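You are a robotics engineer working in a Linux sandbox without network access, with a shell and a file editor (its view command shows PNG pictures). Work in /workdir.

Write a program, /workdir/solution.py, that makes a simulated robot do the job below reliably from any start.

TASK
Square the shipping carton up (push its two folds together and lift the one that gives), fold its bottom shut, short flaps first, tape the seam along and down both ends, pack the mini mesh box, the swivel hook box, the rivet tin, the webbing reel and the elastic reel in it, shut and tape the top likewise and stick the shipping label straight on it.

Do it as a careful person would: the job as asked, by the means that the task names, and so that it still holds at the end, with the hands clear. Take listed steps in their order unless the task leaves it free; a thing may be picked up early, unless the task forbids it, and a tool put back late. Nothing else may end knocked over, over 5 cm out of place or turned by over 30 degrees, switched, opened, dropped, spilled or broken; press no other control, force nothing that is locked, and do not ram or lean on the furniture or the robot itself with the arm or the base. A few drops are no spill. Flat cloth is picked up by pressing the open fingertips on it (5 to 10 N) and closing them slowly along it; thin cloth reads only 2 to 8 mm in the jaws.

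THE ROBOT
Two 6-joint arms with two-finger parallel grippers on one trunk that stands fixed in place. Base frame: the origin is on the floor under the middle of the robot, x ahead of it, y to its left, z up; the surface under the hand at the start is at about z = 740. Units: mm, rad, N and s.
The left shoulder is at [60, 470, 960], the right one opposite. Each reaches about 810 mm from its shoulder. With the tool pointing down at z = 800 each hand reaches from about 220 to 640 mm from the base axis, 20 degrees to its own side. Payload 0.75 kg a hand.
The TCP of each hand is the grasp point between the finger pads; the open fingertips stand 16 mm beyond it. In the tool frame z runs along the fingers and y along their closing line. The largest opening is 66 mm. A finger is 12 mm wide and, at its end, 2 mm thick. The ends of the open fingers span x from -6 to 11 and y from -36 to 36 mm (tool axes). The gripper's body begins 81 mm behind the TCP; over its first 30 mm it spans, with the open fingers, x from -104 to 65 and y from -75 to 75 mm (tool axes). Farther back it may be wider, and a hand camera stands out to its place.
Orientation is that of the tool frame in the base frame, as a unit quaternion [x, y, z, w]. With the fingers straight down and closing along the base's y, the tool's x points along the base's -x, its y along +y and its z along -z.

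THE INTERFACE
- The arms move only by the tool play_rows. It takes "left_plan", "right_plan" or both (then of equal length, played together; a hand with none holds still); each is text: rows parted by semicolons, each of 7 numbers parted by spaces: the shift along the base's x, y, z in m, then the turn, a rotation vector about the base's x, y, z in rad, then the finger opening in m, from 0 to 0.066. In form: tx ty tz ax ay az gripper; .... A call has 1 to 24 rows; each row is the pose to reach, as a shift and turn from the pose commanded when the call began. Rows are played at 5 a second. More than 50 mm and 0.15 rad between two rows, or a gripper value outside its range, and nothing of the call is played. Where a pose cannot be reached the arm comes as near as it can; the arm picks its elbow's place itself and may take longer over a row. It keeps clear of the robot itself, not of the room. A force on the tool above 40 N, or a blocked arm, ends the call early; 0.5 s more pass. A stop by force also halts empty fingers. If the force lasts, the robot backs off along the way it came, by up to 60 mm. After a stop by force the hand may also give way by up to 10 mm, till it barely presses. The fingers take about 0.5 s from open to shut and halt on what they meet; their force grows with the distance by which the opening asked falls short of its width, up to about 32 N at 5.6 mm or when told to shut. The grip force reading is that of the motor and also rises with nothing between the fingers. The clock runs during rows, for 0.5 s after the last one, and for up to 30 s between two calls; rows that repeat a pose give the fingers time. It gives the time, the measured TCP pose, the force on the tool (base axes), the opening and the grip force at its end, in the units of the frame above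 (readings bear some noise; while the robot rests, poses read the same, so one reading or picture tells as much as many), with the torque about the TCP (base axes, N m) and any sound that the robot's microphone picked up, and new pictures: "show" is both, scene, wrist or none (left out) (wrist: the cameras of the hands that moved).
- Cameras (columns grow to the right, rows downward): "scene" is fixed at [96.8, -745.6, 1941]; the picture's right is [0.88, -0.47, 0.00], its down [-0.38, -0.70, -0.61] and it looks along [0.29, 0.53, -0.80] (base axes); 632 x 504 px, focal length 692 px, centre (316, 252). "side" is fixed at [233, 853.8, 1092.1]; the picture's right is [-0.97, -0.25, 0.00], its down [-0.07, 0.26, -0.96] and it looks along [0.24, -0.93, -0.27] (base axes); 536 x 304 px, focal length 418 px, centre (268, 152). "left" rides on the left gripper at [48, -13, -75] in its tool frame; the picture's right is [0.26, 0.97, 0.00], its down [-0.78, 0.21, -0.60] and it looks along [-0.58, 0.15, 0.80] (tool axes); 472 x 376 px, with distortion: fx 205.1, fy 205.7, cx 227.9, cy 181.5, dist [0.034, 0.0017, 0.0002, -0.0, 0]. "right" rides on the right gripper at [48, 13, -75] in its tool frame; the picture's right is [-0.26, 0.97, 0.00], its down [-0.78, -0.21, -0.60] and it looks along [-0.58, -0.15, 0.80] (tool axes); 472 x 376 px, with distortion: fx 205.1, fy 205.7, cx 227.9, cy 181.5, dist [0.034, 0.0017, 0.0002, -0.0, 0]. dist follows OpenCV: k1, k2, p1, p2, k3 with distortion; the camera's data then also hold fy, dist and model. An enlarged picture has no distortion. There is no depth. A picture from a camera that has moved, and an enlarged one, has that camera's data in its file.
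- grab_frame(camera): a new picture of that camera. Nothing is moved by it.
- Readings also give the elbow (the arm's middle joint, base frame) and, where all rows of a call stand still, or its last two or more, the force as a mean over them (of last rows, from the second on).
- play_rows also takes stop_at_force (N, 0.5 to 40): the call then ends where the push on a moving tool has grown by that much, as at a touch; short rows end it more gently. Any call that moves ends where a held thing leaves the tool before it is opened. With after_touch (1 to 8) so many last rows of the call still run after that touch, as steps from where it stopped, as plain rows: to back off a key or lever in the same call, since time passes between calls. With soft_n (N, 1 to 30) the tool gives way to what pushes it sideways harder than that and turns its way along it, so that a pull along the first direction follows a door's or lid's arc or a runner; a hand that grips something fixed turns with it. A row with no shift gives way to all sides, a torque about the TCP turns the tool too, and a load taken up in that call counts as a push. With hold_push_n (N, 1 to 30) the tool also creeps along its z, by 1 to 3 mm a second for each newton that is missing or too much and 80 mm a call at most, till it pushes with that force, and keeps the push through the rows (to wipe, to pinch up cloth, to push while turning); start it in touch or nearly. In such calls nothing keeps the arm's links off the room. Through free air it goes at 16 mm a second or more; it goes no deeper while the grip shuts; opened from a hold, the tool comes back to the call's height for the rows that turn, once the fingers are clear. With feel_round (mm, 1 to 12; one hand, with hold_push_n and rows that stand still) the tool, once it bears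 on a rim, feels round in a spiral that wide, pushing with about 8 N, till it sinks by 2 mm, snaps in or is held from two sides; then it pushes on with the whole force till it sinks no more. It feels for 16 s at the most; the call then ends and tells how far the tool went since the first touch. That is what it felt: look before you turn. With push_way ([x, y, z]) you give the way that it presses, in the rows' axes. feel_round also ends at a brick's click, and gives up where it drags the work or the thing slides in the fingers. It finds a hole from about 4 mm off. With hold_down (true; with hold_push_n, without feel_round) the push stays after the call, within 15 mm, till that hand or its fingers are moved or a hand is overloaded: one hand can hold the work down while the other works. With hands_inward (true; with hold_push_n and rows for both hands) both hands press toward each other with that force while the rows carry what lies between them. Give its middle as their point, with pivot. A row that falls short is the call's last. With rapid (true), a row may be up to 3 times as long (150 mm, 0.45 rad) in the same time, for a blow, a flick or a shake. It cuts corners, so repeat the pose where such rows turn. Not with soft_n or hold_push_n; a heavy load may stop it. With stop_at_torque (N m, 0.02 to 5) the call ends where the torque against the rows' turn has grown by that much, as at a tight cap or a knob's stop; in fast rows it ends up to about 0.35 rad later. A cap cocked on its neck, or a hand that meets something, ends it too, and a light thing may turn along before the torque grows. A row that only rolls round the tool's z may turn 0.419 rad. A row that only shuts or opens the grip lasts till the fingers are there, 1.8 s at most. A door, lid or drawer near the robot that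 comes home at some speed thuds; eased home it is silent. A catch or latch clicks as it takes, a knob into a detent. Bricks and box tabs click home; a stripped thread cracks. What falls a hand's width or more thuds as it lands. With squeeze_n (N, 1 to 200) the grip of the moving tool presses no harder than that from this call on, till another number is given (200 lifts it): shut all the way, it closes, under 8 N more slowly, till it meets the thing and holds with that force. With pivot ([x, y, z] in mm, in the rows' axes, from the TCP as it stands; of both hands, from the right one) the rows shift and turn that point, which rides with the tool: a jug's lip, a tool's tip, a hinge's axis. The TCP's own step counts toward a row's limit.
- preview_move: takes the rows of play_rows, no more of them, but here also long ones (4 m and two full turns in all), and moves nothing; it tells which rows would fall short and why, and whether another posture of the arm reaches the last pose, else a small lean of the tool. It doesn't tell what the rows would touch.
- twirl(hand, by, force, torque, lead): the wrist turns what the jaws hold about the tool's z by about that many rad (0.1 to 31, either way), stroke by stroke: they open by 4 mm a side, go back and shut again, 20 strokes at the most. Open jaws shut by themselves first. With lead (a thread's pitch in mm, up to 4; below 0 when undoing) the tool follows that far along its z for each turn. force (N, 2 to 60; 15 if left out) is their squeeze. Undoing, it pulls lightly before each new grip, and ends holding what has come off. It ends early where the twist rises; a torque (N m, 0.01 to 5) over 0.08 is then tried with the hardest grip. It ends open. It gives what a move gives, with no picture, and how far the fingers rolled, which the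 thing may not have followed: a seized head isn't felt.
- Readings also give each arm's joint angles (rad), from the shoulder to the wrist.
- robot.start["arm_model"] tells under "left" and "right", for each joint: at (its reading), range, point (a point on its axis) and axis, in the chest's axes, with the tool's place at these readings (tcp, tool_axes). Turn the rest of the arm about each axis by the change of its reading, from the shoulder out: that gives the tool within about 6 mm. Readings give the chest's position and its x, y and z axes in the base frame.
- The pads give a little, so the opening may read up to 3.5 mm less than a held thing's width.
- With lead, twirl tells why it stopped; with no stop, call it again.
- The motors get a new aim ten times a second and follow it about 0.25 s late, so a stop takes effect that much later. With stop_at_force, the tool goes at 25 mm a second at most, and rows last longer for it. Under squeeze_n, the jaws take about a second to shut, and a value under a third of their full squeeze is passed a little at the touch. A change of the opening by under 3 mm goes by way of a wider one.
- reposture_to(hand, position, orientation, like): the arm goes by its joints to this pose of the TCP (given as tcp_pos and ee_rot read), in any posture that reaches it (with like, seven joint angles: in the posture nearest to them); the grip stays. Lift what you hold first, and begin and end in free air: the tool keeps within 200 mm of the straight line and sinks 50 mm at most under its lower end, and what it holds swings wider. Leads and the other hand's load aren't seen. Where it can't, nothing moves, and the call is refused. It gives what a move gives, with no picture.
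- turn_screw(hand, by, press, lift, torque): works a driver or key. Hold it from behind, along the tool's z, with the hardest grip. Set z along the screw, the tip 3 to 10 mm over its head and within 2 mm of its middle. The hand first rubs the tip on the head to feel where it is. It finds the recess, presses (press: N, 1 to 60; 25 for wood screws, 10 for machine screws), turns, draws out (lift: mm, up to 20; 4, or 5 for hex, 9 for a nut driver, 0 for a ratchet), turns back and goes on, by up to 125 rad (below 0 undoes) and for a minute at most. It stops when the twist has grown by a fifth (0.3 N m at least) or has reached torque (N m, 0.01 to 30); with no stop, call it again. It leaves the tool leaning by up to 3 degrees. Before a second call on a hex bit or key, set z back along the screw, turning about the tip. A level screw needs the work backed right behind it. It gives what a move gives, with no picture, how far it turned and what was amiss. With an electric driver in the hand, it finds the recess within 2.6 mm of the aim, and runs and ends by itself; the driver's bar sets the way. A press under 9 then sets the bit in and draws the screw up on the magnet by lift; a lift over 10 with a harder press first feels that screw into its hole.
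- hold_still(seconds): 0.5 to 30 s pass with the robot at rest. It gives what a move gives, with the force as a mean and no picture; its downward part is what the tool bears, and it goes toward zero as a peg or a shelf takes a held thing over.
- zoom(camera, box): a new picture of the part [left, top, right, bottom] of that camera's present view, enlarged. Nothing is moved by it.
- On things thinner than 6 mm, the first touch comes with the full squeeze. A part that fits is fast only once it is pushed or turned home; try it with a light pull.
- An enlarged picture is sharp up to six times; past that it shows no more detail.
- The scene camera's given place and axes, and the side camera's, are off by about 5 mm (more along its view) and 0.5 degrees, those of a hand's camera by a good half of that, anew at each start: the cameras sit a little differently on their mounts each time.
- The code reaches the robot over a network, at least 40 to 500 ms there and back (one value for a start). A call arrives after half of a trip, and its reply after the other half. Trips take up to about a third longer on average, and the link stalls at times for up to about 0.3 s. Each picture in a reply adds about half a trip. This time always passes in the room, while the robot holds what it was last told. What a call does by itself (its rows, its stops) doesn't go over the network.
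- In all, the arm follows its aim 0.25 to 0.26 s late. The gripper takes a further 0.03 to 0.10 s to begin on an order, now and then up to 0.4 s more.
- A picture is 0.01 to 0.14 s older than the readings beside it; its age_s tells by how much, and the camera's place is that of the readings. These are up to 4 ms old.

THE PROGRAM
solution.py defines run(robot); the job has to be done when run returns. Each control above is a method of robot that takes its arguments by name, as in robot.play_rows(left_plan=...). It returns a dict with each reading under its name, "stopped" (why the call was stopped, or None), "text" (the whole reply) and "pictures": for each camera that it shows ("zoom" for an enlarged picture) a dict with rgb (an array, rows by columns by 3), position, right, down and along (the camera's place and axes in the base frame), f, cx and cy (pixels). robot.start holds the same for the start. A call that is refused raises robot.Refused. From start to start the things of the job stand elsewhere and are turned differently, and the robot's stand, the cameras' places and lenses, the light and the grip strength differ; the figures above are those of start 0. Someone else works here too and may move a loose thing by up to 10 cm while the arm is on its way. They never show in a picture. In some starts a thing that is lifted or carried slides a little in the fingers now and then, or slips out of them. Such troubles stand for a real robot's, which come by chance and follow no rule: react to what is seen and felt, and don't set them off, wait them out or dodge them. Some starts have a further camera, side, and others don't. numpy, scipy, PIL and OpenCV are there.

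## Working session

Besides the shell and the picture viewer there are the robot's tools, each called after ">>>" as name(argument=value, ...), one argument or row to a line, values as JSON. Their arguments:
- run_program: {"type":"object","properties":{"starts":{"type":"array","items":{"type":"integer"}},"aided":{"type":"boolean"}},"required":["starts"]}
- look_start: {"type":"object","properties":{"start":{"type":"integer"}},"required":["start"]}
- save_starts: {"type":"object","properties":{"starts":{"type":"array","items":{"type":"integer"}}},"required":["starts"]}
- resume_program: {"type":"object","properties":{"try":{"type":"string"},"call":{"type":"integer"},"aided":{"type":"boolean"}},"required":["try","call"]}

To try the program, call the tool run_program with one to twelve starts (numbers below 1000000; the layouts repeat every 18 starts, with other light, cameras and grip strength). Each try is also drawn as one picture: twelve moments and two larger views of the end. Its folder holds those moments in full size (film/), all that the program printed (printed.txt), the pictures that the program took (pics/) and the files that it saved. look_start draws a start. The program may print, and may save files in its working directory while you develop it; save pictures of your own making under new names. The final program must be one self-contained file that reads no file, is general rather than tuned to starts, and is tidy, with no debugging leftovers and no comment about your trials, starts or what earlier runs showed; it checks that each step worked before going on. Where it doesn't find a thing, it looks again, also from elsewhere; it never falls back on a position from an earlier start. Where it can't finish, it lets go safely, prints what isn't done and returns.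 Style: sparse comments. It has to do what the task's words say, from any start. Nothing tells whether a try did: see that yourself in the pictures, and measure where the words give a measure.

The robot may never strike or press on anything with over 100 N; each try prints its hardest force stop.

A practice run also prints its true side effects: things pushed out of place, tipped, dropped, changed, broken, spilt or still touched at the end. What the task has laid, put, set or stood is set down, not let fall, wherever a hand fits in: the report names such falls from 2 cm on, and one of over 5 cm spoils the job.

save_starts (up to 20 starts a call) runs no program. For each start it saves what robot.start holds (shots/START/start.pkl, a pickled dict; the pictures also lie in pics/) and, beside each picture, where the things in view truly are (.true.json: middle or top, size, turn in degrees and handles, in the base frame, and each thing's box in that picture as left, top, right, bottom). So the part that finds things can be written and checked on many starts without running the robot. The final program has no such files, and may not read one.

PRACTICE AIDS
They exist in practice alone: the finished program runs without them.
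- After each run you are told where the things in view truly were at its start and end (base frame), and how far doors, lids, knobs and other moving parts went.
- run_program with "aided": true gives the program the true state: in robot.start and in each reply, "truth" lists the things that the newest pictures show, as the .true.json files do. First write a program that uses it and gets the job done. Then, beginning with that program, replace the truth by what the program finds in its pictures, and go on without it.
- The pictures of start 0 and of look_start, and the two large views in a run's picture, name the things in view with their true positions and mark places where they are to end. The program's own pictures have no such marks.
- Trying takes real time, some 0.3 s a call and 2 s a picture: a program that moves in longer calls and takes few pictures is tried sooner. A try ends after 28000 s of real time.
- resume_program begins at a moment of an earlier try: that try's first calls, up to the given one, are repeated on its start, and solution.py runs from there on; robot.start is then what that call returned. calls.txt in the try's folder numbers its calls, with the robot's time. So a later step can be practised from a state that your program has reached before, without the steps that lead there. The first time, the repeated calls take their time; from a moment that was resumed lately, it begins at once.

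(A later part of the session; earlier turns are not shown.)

```bash
cd /workdir && cp -r src src_109 2>/dev/null; ls runs | tail -15; grep "!!\|tape \|true_up\|recentred" runs/109_start*/log.txt | cut -c1-220 | head -150
```

```text
107_start178
107_start179
108_start177
109_start171
109_start177
109_start178
109_start180
109_start181
109_start182
109_start183
109_start184
109_start185
109_start186
109_start187
109_start188
runs/109_start171/log.txt:557    tape [1. 1. 1.]
runs/109_start171/log.txt:1151    tape [1. 1. 1.]
runs/109_start177/log.txt:597    tape [1. 1. 1.]
runs/109_start177/log.txt:1223    tape [1.   1.   0.31]
runs/109_start177/log.txt:1404    tape [1.   1.   0.31]
runs/109_start177/log.txt:1587    tape [1. 1. 1.]
runs/109_start178/log.txt:563    tape [1. 1. 1.]
runs/109_start178/log.txt:1193    tape [1. 1. 1.]
runs/109_start178/log.txt:1281 !! miss 1 tray share 0.33 | slide:1276 approach:1076 _found:2287
runs/109_start180/log.txt:580    tape [1. 1. 1.]
runs/109_start180/log.txt:1227    tape [1. 1. 1.]
runs/109_start181/log.txt:550    tape [0. 1. 1.]
runs/109_start181/log.txt:722    tape [1.   0.92 1.  ]
runs/109_start181/log.txt:1305    tape [1. 1. 1.]
runs/109_start181/log.txt:1323 !! STOP stopped in row 16 (right hand): the arm was blocked (hand on something outside); the comma | label:2157 take_label:2212 | [(array([ 671., -328.,  850.]), array([-5., -2.,  0.]))]
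runs/109_start182/log.txt:328 !! miss 1 carton share 0.72 | fold_short:1462 see_carton:1430 _found:2287
runs/109_start182/log.txt:408    recentred
runs/109_start182/log.txt:619    tape [1. 1. 1.]
runs/109_start182/log.txt:1237    tape [1. 1. 1.]
runs/109_start183/log.txt:291    true_up
runs/109_start183/log.txt:630    tape [1. 1. 1.]
runs/109_start183/log.txt:1286    tape [1. 1. 1.]
runs/109_start184/log.txt:542    tape [1. 1. 1.]
runs/109_start184/log.txt:1148    tape [1. 1. 1.]
runs/109_start185/log.txt:551    tape [1. 1. 1.]
runs/109_start185/log.txt:675 !! play Slipped the swivel hook box has slipped out of the hand | pack:2013 transfer:2021 pick:2065
runs/109_start185/log.txt:1176    tape [0.82 1.   1.  ]
runs/109_start185/log.txt:1411    tape [1. 1. 1.]
runs/109_start186/log.txt:450 !! play Slipped the tape gun has slipped out of the hand | seal:1685 fetch_gun:1727 take_gun:1878
runs/109_start186/log.txt:450 !! take_gun Slipped the tape gun has slipped out of the hand | seal:1685 fetch_gun:1727
runs/109_start186/log.txt:471    tape [0 0 0]
runs/109_start186/log.txt:547 !! play Slipped the tape gun has slipped out of the hand | seal:1686 stroke:1944 roll:1905
runs/109_start186/log.txt:556 !! hang False
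runs/109_start186/log.txt:574 !! drag
runs/109_start186/log.txt:579 !! hang False
runs/109_start186/log.txt:596 !! drag
runs/109_start186/log.txt:637 !! hang True
runs/109_start186/log.txt:652    tape [0 0 0]
runs/109_start186/log.txt:844    tape [1. 1. 1.]
runs/109_start186/log.txt:1488    tape [1. 1. 1.]
runs/109_start187/log.txt:229    true_up
runs/109_start187/log.txt:536    tape [1. 1. 1.]
runs/109_start187/log.txt:1141    tape [1. 1. 1.]
runs/109_start188/log.txt:570    tape [1. 1. 1.]
runs/109_start188/log.txt:1172    tape [1. 1. 1.]
```

```bash
cd /workdir && python3 ends.py m.png 109 171 177 178 180 181 182 && python3 ends.py m2.png 109 183 184 185 186 187 188; ls -la m.png m2.png
```

```text
171 [362] [696]
177 [358] [690, 784, 878]
178 [344] [695]
180 [342] [680]
181 [361, 459] [791]
182 [376] [714]
183 [367] [701]
184 [349] [699]
185 [342] [688, 813]
186 [473] [805]
187 [346] [696]
188 [353] [683]
-rw-r--r-- 1 agent agent 1452640 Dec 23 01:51 m.png
-rw-r--r-- 1 agent agent 1409882 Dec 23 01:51 m2.png
```

View /workdir/m.png

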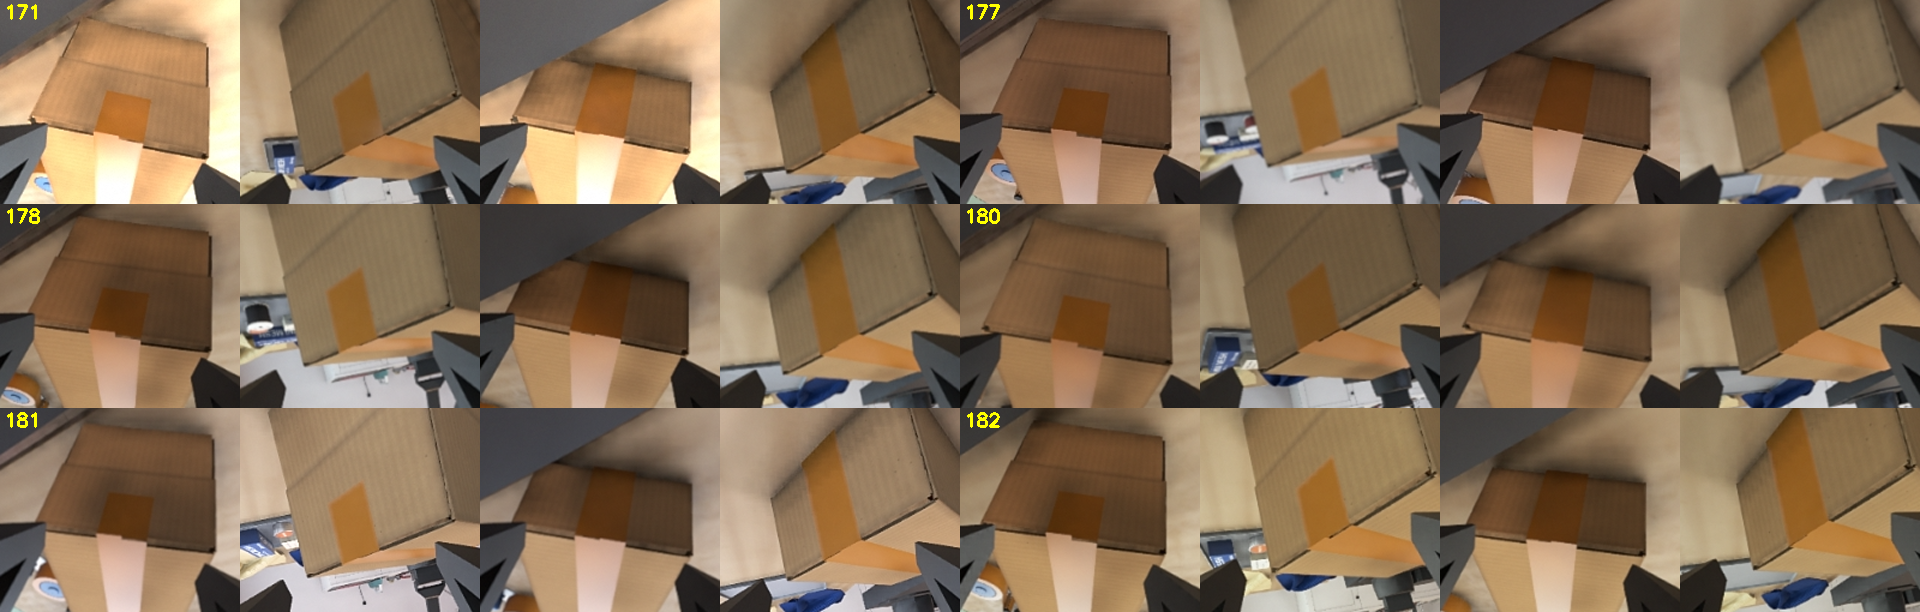

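View /workdir/m2.png

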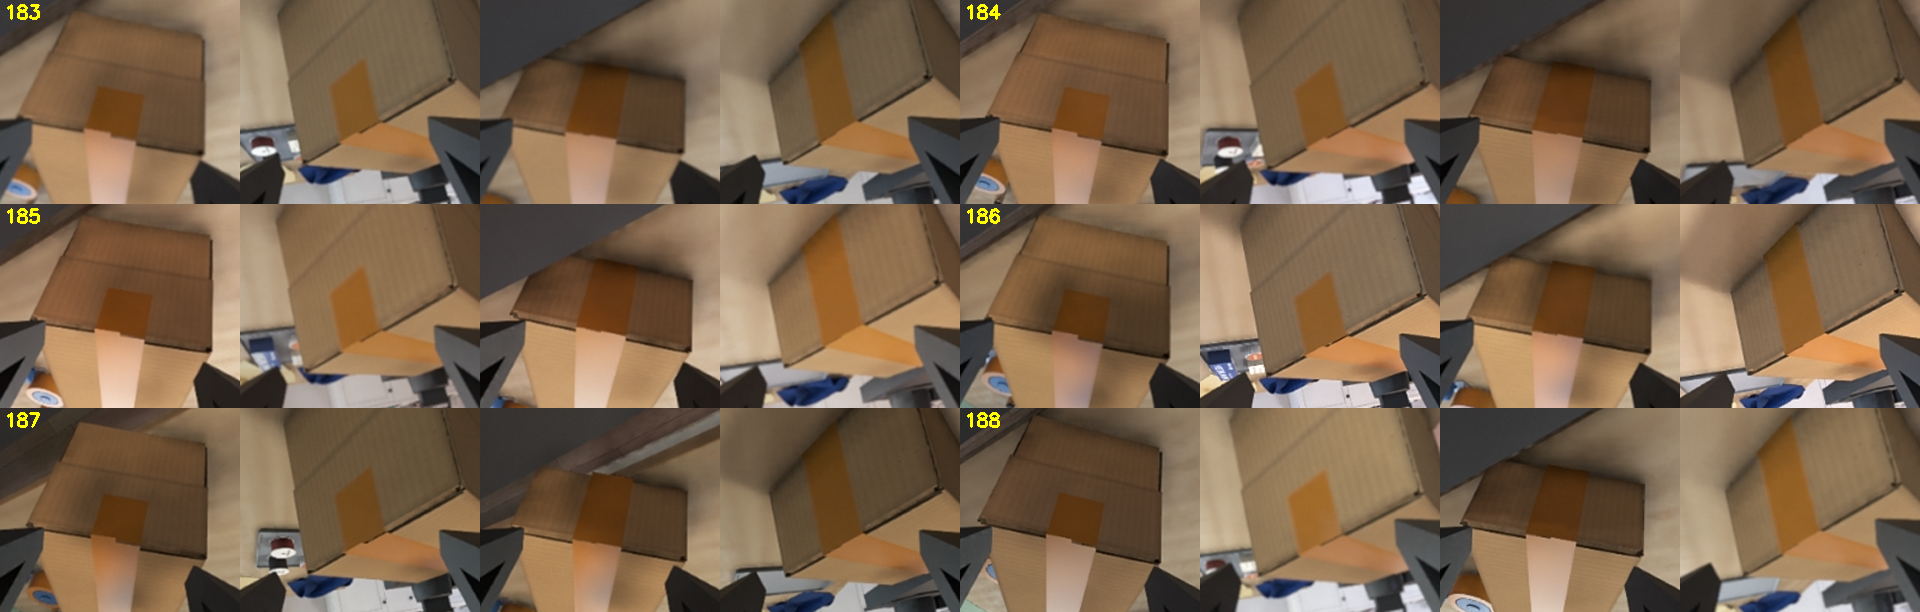

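```bash
cd /workdir && cat ends.py; ls runs/109_start177/pics | tail -50 | tr '\n' ' '; echo; sed -n 1195,1230p runs/109_start177/log.txt | cut -c1-200
```

```text
"""montage of the tape-end pictures of unaided runs: python3 ends.py out.png run starts..."""
import sys,json,glob,os,numpy as np,cv2
def pics(d):
    out=[]
    for f in sorted(glob.glob(d+'/pics/*.json'),key=lambda f:(int(os.path.basename(f).split('_')[0]),f)):
        if 'true' in f: continue
        j=json.load(open(f));out.append((f[:-5]+'.png',os.path.basename(f)[:-5].split('_')[1],j))
    return out
def crop(p,s=2):
    im=cv2.imread(p[0]);c=im[20:190,128:328]
    return cv2.resize(c,(240,204),interpolation=cv2.INTER_CUBIC)
rows=[]
for S in sys.argv[3:]:
    P=pics(f'runs/{sys.argv[2]}_start{S}');found=[]
    num=lambda i:int(os.path.basename(P[i][0]).split('_')[0])
    for i,(f,c,j) in enumerate(P):
        p=j['position']
        if c=='right' and i>4 and num(i)>200 and P[i-1][1]=='left' and P[i-2][1]=='right' and P[i-3][1]=='left' and num(i-2)-num(i-3)==1 and p[0]>470 and -320<p[1]<-200 and p[2]<1060: found.append(i)
    low=[i for i in found if P[i][2]['position'][2]<950];high=[i for i in found if i not in low]
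    print(S,[num(i) for i in high],[num(i) for i in low])
    row=[crop(P[i-k]) for grp in (high,low) for i in grp[-1:] for k in (1,0)]
    row+=[np.zeros((204,240,3),np.uint8)]*(4-len(row))
    r=np.hstack(row);cv2.putText(r,S,(4,18),0,.6,(0,255,255),2);rows.append(r)
if len(rows)%2: rows.append(rows[0]*0)
cv2.imwrite(sys.argv[1],np.vstack([np.hstack(rows[i:i+2]) for i in range(0,len(rows),2)]))
770_right.json 770_right.png 773_left.json 773_left.png 776_right.json 776_right.png 777_left.json 777_left.png 778_right.json 778_right.png 781_left.json 781_left.png 784_right.json 784_right.png 802_right.json 802_right.png 806_right.json 806_right.png 819_left.json 819_left.png 827_left.json 827_left.png 829_left.json 829_left.png 834_left.json 834_left.png 864_right.json 864_right.png 867_left.json 867_left.png 870_right.json 870_right.png 871_left.json 871_left.png 872_right.json 872_right.png 875_left.json 875_left.png 878_right.json 878_right.png 881_right.json 881_right.png 895_left.json 895_left.png 919_right.json 919_right.png 922_left.json 922_left.png 937_left.json 937_left.png 
```

```bash
cd /workdir && cat src/g_tape.py
```

```text
    # ------------------------------------------------------------ taping

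    def seal(self):
        for _ in range(4):
            K = self.shut_long()
            with contextlib.suppress(Slipped):
                self.fetch_gun(K)
                self.stroke()
            self.move(left=[up(self.tcp('left'), 90), shift(beside(K, 95), 70 * K[:3, 1])], fl=0)
            with self.noting():
                self.return_gun(K)
            near, top, far = self.see_tape()
            if min(near, far) == 1 and top > .9:
                return
            self.firm |= near < 1
        if min(near, top, far) < .3:
            raise Failed('the tape does not hold')
        self.faults.append('the tape has gaps')

    def tones(self, view, P):
        """The picture's brightness, red and yellow at these points of the carton's frame; NaN where they are hidden."""
        uv = view.project(self.eye(view), apply(self.place('carton'), P))
        return np.where(view.look_up(view.masked(1)[None], uv)[:, None], sample(view.tones, uv), np.nan)

    def contrast(self, view, P):
        """How much the seam's lane differs at these points from the card on both sides."""
        lane, *sides = (np.median([self.tones(view, P + v * Y) for v in across], axis=0)
                        for across in ((-13, -8, 8, 13), (-44, -39, -34), (34, 39, 44)))
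        return np.nan_to_num(np.fmin(*(norm((lane - side) * [.2, 1, 1], axis=1) for side in sides)))

    def see_tape(self):
        """How much of the tape shows down the near end, along the top and down the far end."""
        K, flaps = self.see_carton(near=90, far=90)
        if min(flaps['near'], flaps['far']) < 68:
            return 0, 0, 0
        views = [self.view(h) for h in SIDE]
        views += [self.look(h, apply(K, [u, 0, -15]), *how)
                  for h, u, how in (('left', -122, (-40, 45, 250)), ('right', 122, (110, 25, 230)))]
        seam = np.array([[u, 0, 6] for u in range(-110, 111, 20)])
        top = np.max([self.contrast(view, seam) for view in views], axis=0)
        ends = [self.contrast(view, np.array([[u, 0, z] for z in range(-47, -8)]))
                for view, u in zip(views[2:], (-123, 123))]
        near, far = (np.mean(end > max(.1, .6 * np.median(end))) for end in ends)
        return near, np.mean(top > .08), far

    def fetch_gun(self, K):
        """Brings the gun to the far end, seated in the hand so that the whole stroke is within reach."""
        for spare in (0, 0, 4, 8, 16, 30):
            seen = self.take_gun(K)
            if (seen or spare) and self.near_reach(48) < 592 + spare and grip_angle(self.gun) > 26 - spare:
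                return
            self.return_gun(K)
        raise Failed('the tape gun does not sit in the hand')

    def return_gun(self, K):
        """Lays the gun at its home, and fetches it there if it has fallen."""
        with contextlib.suppress(Slipped):
            if 'right' in self.holding:
                self.lay_gun(K)
        for _ in range(9):
            lie, sure = self.seek_gun()
            G, middle = self.place(lie) @ LIES[lie], pose([-140, 50, 0])
            if lie == 'hub up':
                self.expect('gun', G, LOOSE)
                if sure and close(G @ middle, self.home['gun'] @ middle, 35, .35):
                    return
            with contextlib.suppress(Failed):
                if not (sure and abs(G[2, 2]) > .5 and self.hang_gun(G)):
                    self.drag_gun(G)
        raise Failed('the tape gun is not back in its place')

    def seek_gun(self):
        """Finds the gun wherever it has come to lie; gives the way that it lies, and whether that fits well."""
        T = self.goal['right']
        self.move(right=up(T, np.clip(870 - T[2, 3], 0, 90)), gr=66, squeeze_n=200)
        p = np.array([T[0, 3] + 70, T[1, 3], 770])
        for target in [p, *sorted(lattice([380, -480, 770], [640, -20, 770], 200)[::2], key=lambda t: norm(t - p))]:
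            with contextlib.suppress(Failed):
                views = [self.look('right', target, *LOOKS[0])]
                lie, worth = self.likeliest(LIES, views, target, 260)
                if .25 < worth < .8:
                    views = [self.look('right', self.middle(lie), *how) for how in LOOKS[:3]]
                    lie, worth = self.likeliest(LIES, views, self.middle(lie), 80)
                if worth > .43:
                    sure = self.find(lie, views, 6, 3, least=.65)
                    self.mind(lie)
                    self.obstacles['gun'] = self.obstacles.pop(lie)
                    return lie, sure
        raise Failed('the tape gun is not to be seen')

    def hang_gun(self, G):
        """Lifts the gun by its handle's end till it hangs, and lays it at home hub up; False if out of reach."""
        yaw, hull = np.arctan2(-G[0, 1], G[1, 1]), np.vstack([PALM, *open_fingers(44)])
        others = [box for name, box in self.obstacles.items() if name not in ('gun', 'table')]

        def path(home, x, tilt, side, longer):
            def hand(M, yaw, tilt, z=None):
                p = apply(M, [x, 33.5, 0])
                return pose([*p[:2], z or p[2]], Rz(yaw) @ frame(lean(tilt, 0), side * Y))

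            turn = wrap(heading(home) - yaw)
            turn -= longer * np.copysign(2 * np.pi, turn)
            laying = ((30, 60, 28, 30), (70, 55, -2, 33), (65, 40, -3, 25), (45, 20, -2, 12), (0, 0, 2, 0))
            return ([back(hand(G, yaw, tilt), d) for d in (110, 45, 0)]
                    + [drawn_in('right', hand(G, yaw, tilt, 1060), 545)]
                    + [hand(home @ pose(60 * X), yaw + t * turn, 0, 1030) for t in np.linspace(0, 1, 6)]
                    + [hand(tipped(home @ pose(-d * X), pitch, 0, z), heading(home), a) for d, pitch, z, a in laying])

        def fits(way):
            return (max(stretch('right', T) for T in way) < 580 and comfort('right', way) > .04
                    and all(clearance(apply(T, hull), box) > -4 for T in way[:4] for box in others))

        homes = slewed(self.home['gun'], (0, -15, 15))
        choices = itertools.product(homes, (-245, -230), (0, 20, -20, 35, -35), (1, -1), (0, 1))
        way = next(filter(fits, itertools.starmap(path, choices)), None)
        if way is None:
            return False
        self.swing('right', way[0], way[1:], 44)
        for T in way[1:3]:
            self.move(right=T, step=15)
            self.settle(right=T)
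        self.move(gr=0, hold=6, squeeze_n=8, press=SIDE)
        if 14 < self.width('right') < 36:
            self.watch('right', 'fallen gun')
            self.carry('right', 3.5, (0, 0, 10))
            self.move(right=way[3:10], step=14, turn=.07, hold=5)
            self.move(gr=0, hold=4, squeeze_n=200)
            self.move(right=way[10], step=10, turn=.07)
            self.settle(right=way[10], tol=4)
            self.carry('right', 2.5, (0, 0, 10))
            self.move(right=way[11:], step=10, turn=.07, press=SIDE)
            self.carry('right')
        self.move(gr=50, hold=3, squeeze_n=200)
        return True

    def drag_gun(self, G):
        """Draws the gun by the top of its roll toward where its handle is free; a gun that stands on edge tips over."""
        def touching(p):
            azimuth = deg(np.arctan2(*(p - shoulder('right'))[1::-1]))
            return min((touch(p, Z, lean(tilt, azimuth), Rz(rad(azimuth)) @ Y) for tilt in range(10, 51, 2)),
                       key=lambda T: max(stretch('right', T), 560))

        def room(step):
            P = [roll + t * step for t in (.6, 1)]
            return min(55, *(clearance(P, self.obstacles[name]) for name in ('carton', 'label', 'platform')))

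        roll, grip = apply(G, [[-107, 55, 0], [-245, 33, 0]])
        step = np.clip([430, -370, 0] + roll - grip, [320, -470, 0], [470, -290, 0]) - roll * [1, 1, 0]
        if abs(G[2, 2]) < .5:
            step = max((side * np.sign(step @ G[:3, 2]) * 75 * G[:3, 2] for side in (1, -1)), key=room)
            top = roll + 57 * Z + step / 7
        else:
            step = unit(step) * np.clip(norm(step), 50, 150)
            step = max([Rz(rad(a)) @ step for a in (0, -20, 20, -40, 40, -70, 70)], key=room)
            top = roll + 29 * Z
        way = [touching(top + d) for d in (90 * Z, 25 * Z, 5 * Z, step / 2, step)]
        down = dict(fr=-5 * Z, hold_push_n=5, push_way=[0, 0, -1])
        self.swing('right', way[0], way[1:], 0)
        self.move(right=way[1], step=15)
        self.settle(right=way[1], tol=4)
        self.move(right=way[2], step=8, press=SIDE)
        self.move(hold=8, **down)
        self.move(right=[up(T, (self.goal['right'] - way[2])[2, 3] + 5) for T in way[3:]], step=8, **down)
        self.move(right=up(self.tcp('right'), 50), fr=0)

    def take_gun(self, K):
        """Takes the lying gun by its handle, lets it swivel in a light grip, and stands it up on its roller.
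        Gives whether its seat in the hand was seen."""
        def path(G, side):
            return ([shift(up(G @ handle(0), 120), 90 * G[:3, 0])]
                    + [tipped(G, a, 0) @ handle(.9 * a) for a in range(0, 41, 10)]
                    + [T @ handle(36) for T in airway(G, K, side)])

        def worth(way):
            return min(comfort('right', way), .08) + .04 * (trace('right', self.q('right'), way)[1] > 0)

        def paths(G):
            self.gun_way = max(itertools.product(slewed(G), (1, -1)), key=lambda way: worth(path(*way)))
            return dict(right=path(*self.gun_way))

        for _ in range(3):
            before = self.place('gun')
            way = self.approach('gun', paths)['right']
            if 'gun' not in self.home or not close(before, self.place('gun'), 25, .2):
                self.home['gun'] = self.place('gun')
            self.move(right=up(way[1], 45), gr=60)
            self.settle(right=up(way[1], 45))
            self.move(right=way[1], step=15)
            self.settle(right=way[1])
            self.move(gr=0, hold=6, squeeze_n=7, press=SIDE)
            if 14 < self.width('right') < 30:
                break
            self.move(gr=60, hold=3, squeeze_n=200)
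            self.move(right=up(way[1], 100))
        else:
            raise Failed('the tape gun cannot be gripped')
        self.watch('right', 'tape gun')
        self.gun = handle(37, -203)
        self.carry('right', 2.5, (0, 0, 10))
        self.move(right=way[2:6], step=15, turn=.08)
        self.move(gr=0, hold=3, squeeze_n=200)
        self.move(right=way[6], step=15, turn=.08)
        self.move(right=way[7], step=15, turn=.08)
        self.hold_gun(self.gun)
        self.move(right=way[8], step=20, turn=.1)
        self.move(right=way[9:], step=20, turn=.1)
        shown = (205, 28, 0), (185, 15, 0), (230, 20, 5)
        return any(self.roll(stop, step=20, hold=1) and self.see_gun() for stop in shown)

    def hold_gun(self, H):
        self.gun = H
        self.carry('right', 3.7, apply(inv(H), [-115, 48, 0]), inv(H)[:3, 3])

    def see_gun(self):
        """Takes the gun's seat in the hand anew, as the left camera shows it beside the seam."""
        view = self.view('left')
        self.expect('held gun', self.tcp('right') @ inv(self.gun) @ HANDLE, [0] * 6)
        if not self.find('held gun', [view], 0, spread=[8, 2, 4, 3, 5, 2], least=.6):
            return False
        self.attempt(['carton', 'held gun'], [view], .4)
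        self.hold_gun(HANDLE @ inv(self.place('held gun')) @ self.tcp('right'))
        return True

    def roll(self, *stops, push=0, step=8, **options):
        """Takes the roller through these stops (along the seam, height, slant), bearing down with push (N)."""
        path = [gun_at(self.place('carton'), *stop) @ self.gun for stop in stops]
        return self.go('right', path, force=-push * Z, step=step, turn=.06, **options)

    def roller(self):
        return apply(inv(self.place('carton')) @ self.tcp('right'), inv(self.gun)[:3, 3])

    def near_reach(self, slant):
        return stretch('right', gun_at(self.place('carton'), -140, -8, slant) @ self.gun)

    def draw(self, u, slant):
        """Rolls on along the top, whose height tells where the roller is."""
        T = self.tcp('right')
        self.hold_gun(inv(up(T @ inv(self.gun), 15.5 - self.roller()[2])) @ T)
        self.roll((u, 15.5, slant), push=8, step=6)

    def rub(self, end, *stops):
        """Takes the roller along an end wall through these stops (height, slant, the hand's further turn to press)."""
        K, grip = self.place('carton'), pose(self.gun[:3, 3])
        path = [gun_at(K, 136 * end, z, slant) @ grip @ pose(R=Rz(-end * rad(pry))) @ inv(grip) @ self.gun
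                for z, slant, pry in stops]
        self.go('right', path, force=-5 * end * K[:3, 0], step=4, turn=.03, hold=2)

    def bear(self, end, z, slant):
        """Presses the roller on an end wall till the gun pries the jaws; gives the turn, or 0 if it slips over."""
        loose = self.width('right')
        for pry in range(4, 15, 2):
            self.rub(end, (z, slant, pry))
            if self.width('right') > loose + 1.2:
                break
            if abs(self.roller()[0]) < 110:
                return 0
        return pry

    def tape_spans(self):
        """Whether tape stands between the far edge of the carton and the raised roller."""
        return np.mean(self.tones(self.view('left'), lattice([124, -10, 12], [125, 10, 20], 5))[:, 1] > .35) > .4

    def stroke(self):
        """Rolls the tape up the far end, along the seam and down the near end, and cuts it there."""
        for _ in range(4):
            self.roll((170, -40, -8), step=20)
            self.roll((150, -52, -8), (143, -52, -8))
            self.rub(1, (-4, -8, self.bear(1, -52, -8) + 2))
            self.roll((141, 25, -8))
            self.roll((139, 46, -8), hold=1)
            if self.tape_spans():
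                break
            self.roll((175, 35, -8), step=20)
        else:
            raise Failed('the tape does not take on the end wall')
        self.roll((106, 34, 0), (106, 24, 0), hold=1)
        self.see_gun()
        self.roll((104, 24, 0))
        self.roll((104, 16, 0), push=8, hold=1)
        self.draw(80, 0)
        self.draw(50, 0)
        self.see_gun()
        K = self.place('carton')
        self.move(left=up(self.tcp('left'), 25), fl=0, step=15)
        self.move(left=[shift(up(self.tcp('left'), 10), 55 * K[:3, 1]), beside(K, 35)])
        self.move(left=beside(K, 8), step=10)
        self.move(fl=-10 * Z, hold=6, hold_push_n=8, push_way=[0, 0, -1], hold_down=True)
        for stop in ((0, 5), (-55, 15), (-90, 25), (-120, 35)):
            self.draw(*stop)
        slant = 51 if self.near_reach(51) < 580 else 48
        for z in (-10, -18):
            self.roll((-147, 12, 42))
            self.roll((-144, z, slant))
            pry = self.bear(-1, z, slant)
            if pry:
                break
        self.rub(-1, (-57, slant + 3, pry + 4) if self.firm else (-51, slant, pry + 3))
        self.rub(-1, (-50, 38, 3), (-46, 26, 3), (-36, 26, 3))
        self.roll((-160, -36, 26), (-175, -10, 18), (-165, 45, 8), step=15)

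    def lay_gun(self, K):
        (taken, side), H, u = self.gun_way, self.gun, self.roller()[0]
        angle = grip_angle(H)

        def path(G):
            way = [gun_at(K, *stop, 8) for stop in ((max(u, -140), 55), (max(u, 60), 55), (230, 40))]
            return way + [up(T, 15) for T in airway(G, K, side)[-2::-1]] + [tipped(G, angle, 0, 12)]

        G = max(slewed(self.home['gun']) + [taken],
                key=lambda G: min(trace('right', self.q('right'), [drawn_in('right', T @ H) for T in path(G)])[1], .06))
        way = path(G)
        self.move(right=[T @ H for T in way], step=30)
        self.settle(right=way[-1] @ H)
        self.carry('right', 2.5, (0, 0, 10))
        self.move(right=tipped(G, angle, 0, -2) @ H, step=6, press=SIDE)
        self.move(gr=0, hold=3, squeeze_n=7, press=SIDE)
        self.move(right=[tipped(G, a, 0) @ pose(H[:3, 3], handle(a)[:3, :3]) for a in np.linspace(angle, 0, 5)],
                  step=12, turn=.08, press=SIDE)
        self.carry('right')
        self.move(gr=60, hold=3, squeeze_n=200)
        self.move(right=up(self.goal['right'], 90))
```

```bash
cd /workdir && python3 - <<'E'
import cv2,numpy as np,glob
def g(d,n,c):
    f=f'runs/{d}/pics/{n:03d}_{c}.png';im=cv2.imread(f)
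    return im
rows=[]
r=[]
for n in (690,784,878):
    im=g('109_start177',n,'right');r.append(cv2.resize(im[20:220,110:350],(480,400),interpolation=cv2.INTER_CUBIC))
rows.append(np.hstack(r))
r=[]
for d,n in (('109_start181',358),('109_start185',685),('109_start185',810)):
    fs=sorted(glob.glob(f'runs/{d}/pics/*_left.png'),key=lambda f:abs(int(f.split('/')[-1].split('_')[0])-n))
    print(fs[0]);im=cv2.imread(fs[0]);r.append(cv2.resize(im[20:220,110:350],(480,400),interpolation=cv2.INTER_CUBIC))
rows.append(np.hstack(r))
cv2.imwrite('m.png',np.vstack(rows))
E
awk '$1>=1100 && $1<=1420' runs/109_start177/log.txt | cut -c1-170 | head -90
```

```text
runs/109_start181/pics/358_left.png
runs/109_start185/pics/685_left.png
runs/109_start185/pics/810_left.png
1105    gun True H[-203.   34.   -1.] a36 reach 567
1112       bear 1 z -52 pry 0 g 22.9 roller [108.  -1. -41.]
1159       bear -1 z -10 pry 8 g 23.5 roller [-118.   -1.    8.]
1162       rub (-51, 51, 11) g 24.1 roller [-114.   -3.  -24.]
1170       rub (-36, 26, 3) g 24.1 roller [-116.   -2.  -30.]
1201    lie hub up True [ 433. -268.] -2
1212       carton [343.  -2.] -36 sh -0 [84. 87. 87. 93.] | see_tape:1711
1223    tape [1.   1.   0.31]
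1258       carton [345.  -4.] -35 sh 2 [84. 90. 87. 95.] | shut_long:1556
1288    gun True H[-207.   34.    5.] a28 reach 532
1295       bear 1 z -52 pry 0 g 22.5 roller [109.  -0. -43.]
1340       bear -1 z -10 pry 4 g 23.1 roller [-122.   -3.    1.]
1343       rub (-51, 51, 7) g 24.0 roller [-113.   -3.  -29.]
1350       rub (-36, 26, 3) g 24.1 roller [-116.   -1.  -31.]
1382    lie hub up True [ 434. -263.] 0
1393       carton [343.  -1.] -36 sh -0 [84. 91. 87. 93.] | see_tape:1711
1404    tape [1.   1.   0.31]
```

View /workdir/m.png

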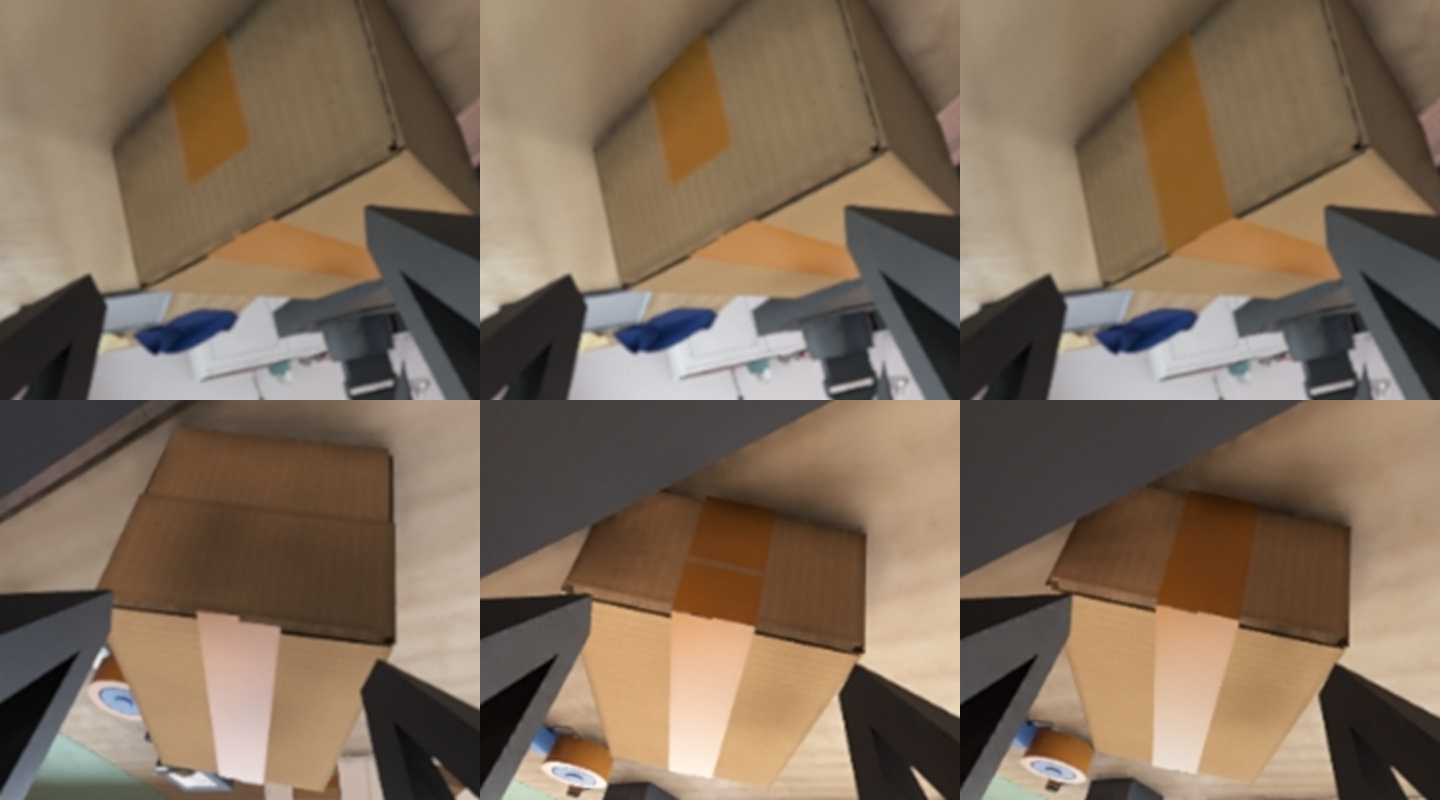

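```bash
cd /workdir && for d in runs/10[5-9]_start*; do [ -f $d/log.txt ] && grep -h "bear 1\|  tape \[" $d/log.txt | sed "s|^|${d#runs/} |"; done | awk '{$2="";print}' | cut -c1-110 | awk '/bear/{b=$0;next}{print b "  => " $3,$4,$5,$6;b=""}' | grep bear | sort -k7,7n | cut -c1-120 | head -100
```

```text
107_start173  bear 1 z -52 pry 0 g 22.5 roller [110. -1. -42.]  => [1. 1. 1.] 
109_start177  bear 1 z -52 pry 0 g 22.5 roller [109. -0. -43.]  => [1. 1. 0.31] 
109_start177  bear 1 z -52 pry 0 g 22.9 roller [108. -1. -41.]  => [1. 1. 0.31] 
107_start174  bear 1 z -52 pry 4 g 23.1 roller [119. -1. -48.]  => [1. 1. 1.] 
107_start175  bear 1 z -52 pry 4 g 23.0 roller [117. -2. -47.]  => [1. 1. 1.] 
107_start176  bear 1 z -52 pry 4 g 23.1 roller [117. -1. -44.]  => [1. 1. 1.] 
107_start176  bear 1 z -52 pry 4 g 23.5 roller [118. -4. -48.]  => [1. 1. 1.] 
109_start180  bear 1 z -52 pry 4 g 23.2 roller [116. -3. -46.]  => [1. 1. 1.] 
109_start181  bear 1 z -52 pry 4 g 23.0 roller [111. -1. -43.]  => [1. 1. 1.] 
109_start181  bear 1 z -52 pry 4 g 23.6 roller [115. -2. -47.]  => [0. 1. 1.] 
109_start181  bear 1 z -52 pry 4 g 23.7 roller [113. -3. -45.]  => [1. 0.92 1. ]
109_start183  bear 1 z -52 pry 4 g 22.9 roller [118. -3. -47.]  => [1. 1. 1.] 
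109_start183  bear 1 z -52 pry 4 g 23.1 roller [120. -2. -46.]  => [1. 1. 1.] 
109_start185  bear 1 z -52 pry 4 g 23.2 roller [117. -3. -47.]  => [1. 1. 1.] 
107_start168  bear 1 z -52 pry 6 g 23.3 roller [112. -4. -44.]  => [1. 1. 1.] 
107_start168  bear 1 z -52 pry 6 g 23.6 roller [112. -0. -41.]  => [1. 1. 1.] 
107_start169  bear 1 z -52 pry 6 g 23.3 roller [111. -2. -43.]  => [1. 1. 1.] 
107_start169  bear 1 z -52 pry 6 g 23.5 roller [110. -3. -42.]  => [1. 1. 1.] 
107_start170  bear 1 z -52 pry 6 g 23.3 roller [115. -2. -43.]  => [1. 1. 1.] 
107_start171  bear 1 z -52 pry 6 g 23.2 roller [119. -4. -45.]  => [1. 1. 1.] 
107_start172  bear 1 z -52 pry 6 g 23.4 roller [112. -2. -44.]  => [1. 1. 1.] 
107_start172  bear 1 z -52 pry 6 g 23.4 roller [113. -3. -44.]  => [1. 1. 1.] 
107_start173  bear 1 z -52 pry 6 g 23.1 roller [112. -4. -43.]  => [1. 1. 1.] 
107_start174  bear 1 z -52 pry 6 g 23.3 roller [112. -4. -46.]  => [1. 1. 1.] 
107_start175  bear 1 z -52 pry 6 g 23.6 roller [108. -3. -44.]  => [1. 1. 1.] 
107_start179  bear 1 z -52 pry 6 g 23.1 roller [115. -4. -45.]  => [1. 1. 1.] 
107_start179  bear 1 z -52 pry 6 g 23.1 roller [115. -6. -45.]  => [1. 1. 1.] 
109_start171  bear 1 z -52 pry 6 g 23.5 roller [112. -1. -42.]  => [1. 1. 1.] 
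109_start177  bear 1 z -52 pry 6 g 23.4 roller [111. -2. -43.]  => [1. 1. 1.] 
109_start177  bear 1 z -52 pry 6 g 23.4 roller [112. -5. -44.]  => [1. 1. 1.] 
109_start178  bear 1 z -52 pry 6 g 23.1 roller [110. -1. -42.]  => [1. 1. 1.] 
109_start180  bear 1 z -52 pry 6 g 23.8 roller [109. -0. -40.]  => [1. 1. 1.] 
109_start182  bear 1 z -52 pry 6 g 23.1 roller [115. -4. -45.]  => [1. 1. 1.] 
109_start182  bear 1 z -52 pry 6 g 23.4 roller [115. -4. -44.]  => [1. 1. 1.] 
109_start185  bear 1 z -52 pry 6 g 23.4 roller [114. -3. -44.]  => [1. 1. 1.] 
109_start185  bear 1 z -52 pry 6 g 23.6 roller [101. -0. -38.]  => [0.82 1. 1. ]
109_start186  bear 1 z -52 pry 6 g 22.8 roller [115. -4. -44.]  => [1. 1. 1.] 
109_start186  bear 1 z -52 pry 6 g 23.5 roller [111. -4. -44.]  => [1. 1. 1.] 
109_start187  bear 1 z -52 pry 6 g 23.0 roller [112. -3. -44.]  => [1. 1. 1.] 
109_start188  bear 1 z -52 pry 6 g 23.4 roller [104. -2. -41.]  => [1. 1. 1.] 
107_start170  bear 1 z -52 pry 8 g 23.1 roller [107. -0. -38.]  => [1. 1. 1.] 
109_start171  bear 1 z -52 pry 8 g 23.5 roller [116. -3. -42.]  => [1. 1. 1.] 
109_start178  bear 1 z -52 pry 8 g 23.1 roller [114. -4. -41.]  => [1. 1. 1.] 
109_start184  bear 1 z -52 pry 8 g 23.5 roller [110. -1. -39.]  => [1. 1. 1.] 
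109_start184  bear 1 z -52 pry 8 g 23.5 roller [115. -4. -41.]  => [1. 1. 1.] 
109_start187  bear 1 z -52 pry 8 g 23.3 roller [110. -1. -41.]  => [1. 1. 1.] 
109_start188  bear 1 z -52 pry 8 g 23.2 roller [112. -4. -40.]  => [1. 1. 1.] 
107_start177  bear 1 z -52 pry 10 g 23.4 roller [110. -5. -39.]  => [1. 1. 1.] 
```

```bash
cd /workdir && for d in runs/10[5-9]_start*; do [ -f $d/log.txt ] && grep -h "bear -1\|rub (-5\|  tape \[" $d/log.txt | sed "s|^|${d#runs/} |"; done | awk '{$2="";print}' | sed 's/roller//; s/_start/ /' | awk '/bear/{b=b" |"$0;next}/rub/{$1="";$2="";b=b" |"$0;next}{print b "  => " $4,$5,$6,$7;b=""}' | grep bear | cut -c1-190 | head -100
```

```text
 |107 168  bear -1 z -10 pry 6 g 23.3  [-111. -0. 8.] |  rub (-51, 51, 9) g 24.0 [-110. -2. -24.]  => [1. 1. 1.] 
 |107 168  bear -1 z -10 pry 6 g 23.4  [-116. -0. 7.] |  rub (-51, 51, 9) g 24.3 [-111. -3. -24.]  => [1. 1. 1.] 
 |107 169  bear -1 z -10 pry 4 g 23.2  [-119. -2. 1.] |  rub (-51, 51, 7) g 24.0 [-112. -3. -31.]  => [1. 1. 1.] 
 |107 169  bear -1 z -10 pry 4 g 23.4  [-118. -1. 2.] |  rub (-51, 51, 7) g 23.9 [-114. -0. -30.]  => [1. 1. 1.] 
 |107 170  bear -1 z -10 pry 4 g 23.4  [-126. -0. -4.] |  rub (-51, 48, 7) g 23.6 [-124. -1. -38.]  => [1. 1. 1.] 
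 |107 170  bear -1 z -10 pry 6 g 23.3  [-121. -1. 1.] |  rub (-51, 48, 9) g 23.3 [-119. -4. -33.]  => [1. 1. 1.] 
 |107 171  bear -1 z -10 pry 6 g 23.1  [-113. -4. 4.] |  rub (-51, 51, 9) g 23.1 [-113. -5. -28.]  => [1. 1. 1.] 
 |107 172  bear -1 z -10 pry 6 g 23.2  [-116. -2. 5.] |  rub (-51, 51, 9) g 23.8 [-113. -3. -27.]  => [1. 1. 1.] 
 |107 172  bear -1 z -10 pry 8 g 23.3  [-118. 1. 7.] |  rub (-51, 51, 11) g 23.8 [-114. -1. -21.]  => [1. 1. 1.] 
 |107 173  bear -1 z -10 pry 6 g 23.3  [-118. -5. 2.] |  rub (-51, 51, 9) g 23.6 [-115. -4. -26.]  => [1. 1. 1.] 
 |107 173  bear -1 z -10 pry 4 g 23.1  [-127. -2. -0.] |  rub (-51, 51, 7) g 23.9 [-120. -2. -30.]  => [1. 1. 1.] 
 |107 174  bear -1 z -10 pry 6 g 23.5  [-116. -4. 5.] |  rub (-51, 51, 9) g 23.9 [-113. -4. -27.]  => [1. 1. 1.] 
 |107 174  bear -1 z -10 pry 6 g 23.1  [-117. 1. 6.] |  rub (-51, 51, 9) g 23.6 [-115. -1. -26.]  => [1. 1. 1.] 
 |107 175  bear -1 z -10 pry 4 g 23.7  [-114. -1. -0.] |  rub (-51, 51, 7) g 24.8 [-111. -0. -28.]  => [1. 1. 1.] 
 |107 175  bear -1 z -10 pry 4 g 23.5  [-115. -1. 3.] |  rub (-51, 51, 7) g 24.5 [-110. -3. -29.]  => [1. 1. 1.] 
 |107 176  bear -1 z -10 pry 4 g 23.5  [-114. -2. 1.] |  rub (-51, 48, 7) g 24.8 [-109. -4. -31.]  => [1. 1. 1.] 
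 |107 176  bear -1 z -10 pry 4 g 23.4  [-115. -2. 1.] |  rub (-51, 48, 7) g 24.3 [-110. -3. -31.]  => [1. 1. 1.] 
 |107 177  bear -1 z -10 pry 6 g 23.7  [-116. -3. 3.] |  rub (-51, 51, 9) g 23.8 [-115. -2. -29.]  => [1. 1. 1.] 
 |107 179  bear -1 z -10 pry 8 g 23.3  [-115. -1. 6.] |  rub (-51, 48, 11) g 23.6 [-114. -2. -24.]  => [1. 1. 1.] 
 |107 179  bear -1 z -10 pry 6 g 23.0  [-118. -1. 5.] |  rub (-51, 51, 9) g 23.3 [-116. -1. -24.]  => [1. 1. 1.] 
 |109 171  bear -1 z -10 pry 6 g 23.4  [-112. -8. -2.] |  rub (-51, 48, 9) g 23.4 [-113. -4. -30.]  => [1. 1. 1.] 
 |109 171  bear -1 z -10 pry 6 g 23.3  [-121. -0. 4.] |  rub (-51, 51, 9) g 23.8 [-119. -2. -27.]  => [1. 1. 1.] 
 |109 177  bear -1 z -10 pry 8 g 23.3  [-113. -1. 9.] |  rub (-51, 51, 11) g 23.8 [-111. -1. -20.]  => [1. 1. 1.] 
 |109 177  bear -1 z -10 pry 8 g 23.5  [-118. -1. 8.] |  rub (-51, 51, 11) g 24.1 [-114. -3. -24.]  => [1. 1. 0.31] 
 |109 177  bear -1 z -10 pry 4 g 23.1  [-122. -3. 1.] |  rub (-51, 51, 7) g 24.0 [-113. -3. -29.]  => [1. 1. 0.31] 
 |109 177  bear -1 z -10 pry 6 g 23.0  [-120. -2. 3.] |  rub (-51, 51, 9) g 23.6 [-118. -3. -29.]  => [1. 1. 1.] 
 |109 178  bear -1 z -10 pry 8 g 23.8  [-117. -2. 7.] |  rub (-51, 51, 11) g 23.7 [-115. -1. -22.]  => [1. 1. 1.] 
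 |109 178  bear -1 z -10 pry 6 g 23.0  [-117. -3. 4.] |  rub (-51, 48, 9) g 23.3 [-116. -3. -27.]  => [1. 1. 1.] 
 |109 180  bear -1 z -10 pry 4 g 23.3  [-115. 0. 3.] |  rub (-51, 51, 7) g 24.4 [-110. -1. -31.]  => [1. 1. 1.] 
 |109 180  bear -1 z -10 pry 6 g 24.0  [-113. -1. 9.] |  rub (-51, 51, 9) g 24.7 [-107. -2. -25.]  => [1. 1. 1.] 
 |109 181  bear -1 z -10 pry 4 g 23.4  [-112. -4. 2.] |  rub (-51, 51, 7) g 24.9 [-105. -3. -29.]  => [0. 1. 1.] 
 |109 181  bear -1 z -10 pry 4 g 23.8  [-116. -2. 4.] |  rub (-57, 54, 8) g 25.4 [-109. -2. -30.]  => [1. 0.92 1. ]
 |109 181  bear -1 z -10 pry 4 g 24.1  [-114. -3. -2.] |  rub (-57, 54, 8) g 25.4 [-110. -0. -33.]  => [1. 1. 1.] 
 |109 182  bear -1 z -10 pry 4 g 23.1  [-123. -3. -2.] |  rub (-51, 51, 7) g 23.7 [-119. -2. -34.]  => [1. 1. 1.] 
 |109 182  bear -1 z -10 pry 4 g 23.2  [-123. -3. 1.] |  rub (-51, 51, 7) g 23.6 [-120. -1. -30.]  => [1. 1. 1.] 
 |109 183  bear -1 z -10 pry 6 g 23.7  [-110. -2. 6.] |  rub (-51, 51, 9) g 24.6 [-106. -3. -28.]  => [1. 1. 1.] 
 |109 183  bear -1 z -10 pry 6 g 23.5  [-113. -0. 7.] |  rub (-51, 51, 9) g 24.2 [-108. -3. -25.]  => [1. 1. 1.] 
 |109 184  bear -1 z -10 pry 4 g 23.1  [-122. -4. -1.] |  rub (-51, 48, 7) g 23.0 [-119. -3. -34.]  => [1. 1. 1.] 
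 |109 184  bear -1 z -10 pry 6 g 23.4  [-118. -2. 5.] |  rub (-51, 51, 9) g 24.1 [-115. -2. -25.]  => [1. 1. 1.] 
 |109 185  bear -1 z -10 pry 4 g 23.4  [-117. 1. 4.] |  rub (-51, 48, 7) g 24.5 [-114. -1. -29.]  => [1. 1. 1.] 
 |109 185  bear -1 z -10 pry 4 g 25.4  [-118. 1. -1.] |  rub (-51, 48, 7) g 26.0 [-115. -0. -27.]  => [0.82 1. 1. ]
 |109 185  bear -1 z -10 pry 4 g 23.8  [-119. -2. -2.] |  rub (-57, 51, 8) g 25.7 [-113. -2. -34.]  => [1. 1. 1.] 
 |109 186  bear -1 z -10 pry 6 g 23.1  [-112. -2. 3.] |  rub (-57, 51, 10) g 23.7 [-113. -2. -34.]  => [1. 1. 1.] 
 |109 186  bear -1 z -10 pry 6 g 23.2  [-116. -1. 7.] |  rub (-57, 54, 10) g 23.8 [-116. -3. -28.]  => [1. 1. 1.] 
 |109 187  bear -1 z -10 pry 4 g 22.8  [-121. -3. -3.] |  rub (-51, 51, 7) g 23.6 [-117. -3. -34.]  => [1. 1. 1.] 
 |109 187  bear -1 z -10 pry 8 g 23.4  [-120. -1. 6.] |  rub (-51, 51, 11) g 24.0 [-117. -2. -21.]  => [1. 1. 1.] 
 |109 188  bear -1 z -10 pry 4 g 23.2  [-120. -1. 0.] |  rub (-51, 48, 7) g 23.4 [-115. -3. -33.]  => [1. 1. 1.] 
 |109 188  bear -1 z -10 pry 4 g 23.3  [-120. -1. 3.] |  rub (-51, 51, 7) g 24.3 [-113. -1. -31.]  => [1. 1. 1.] 
```

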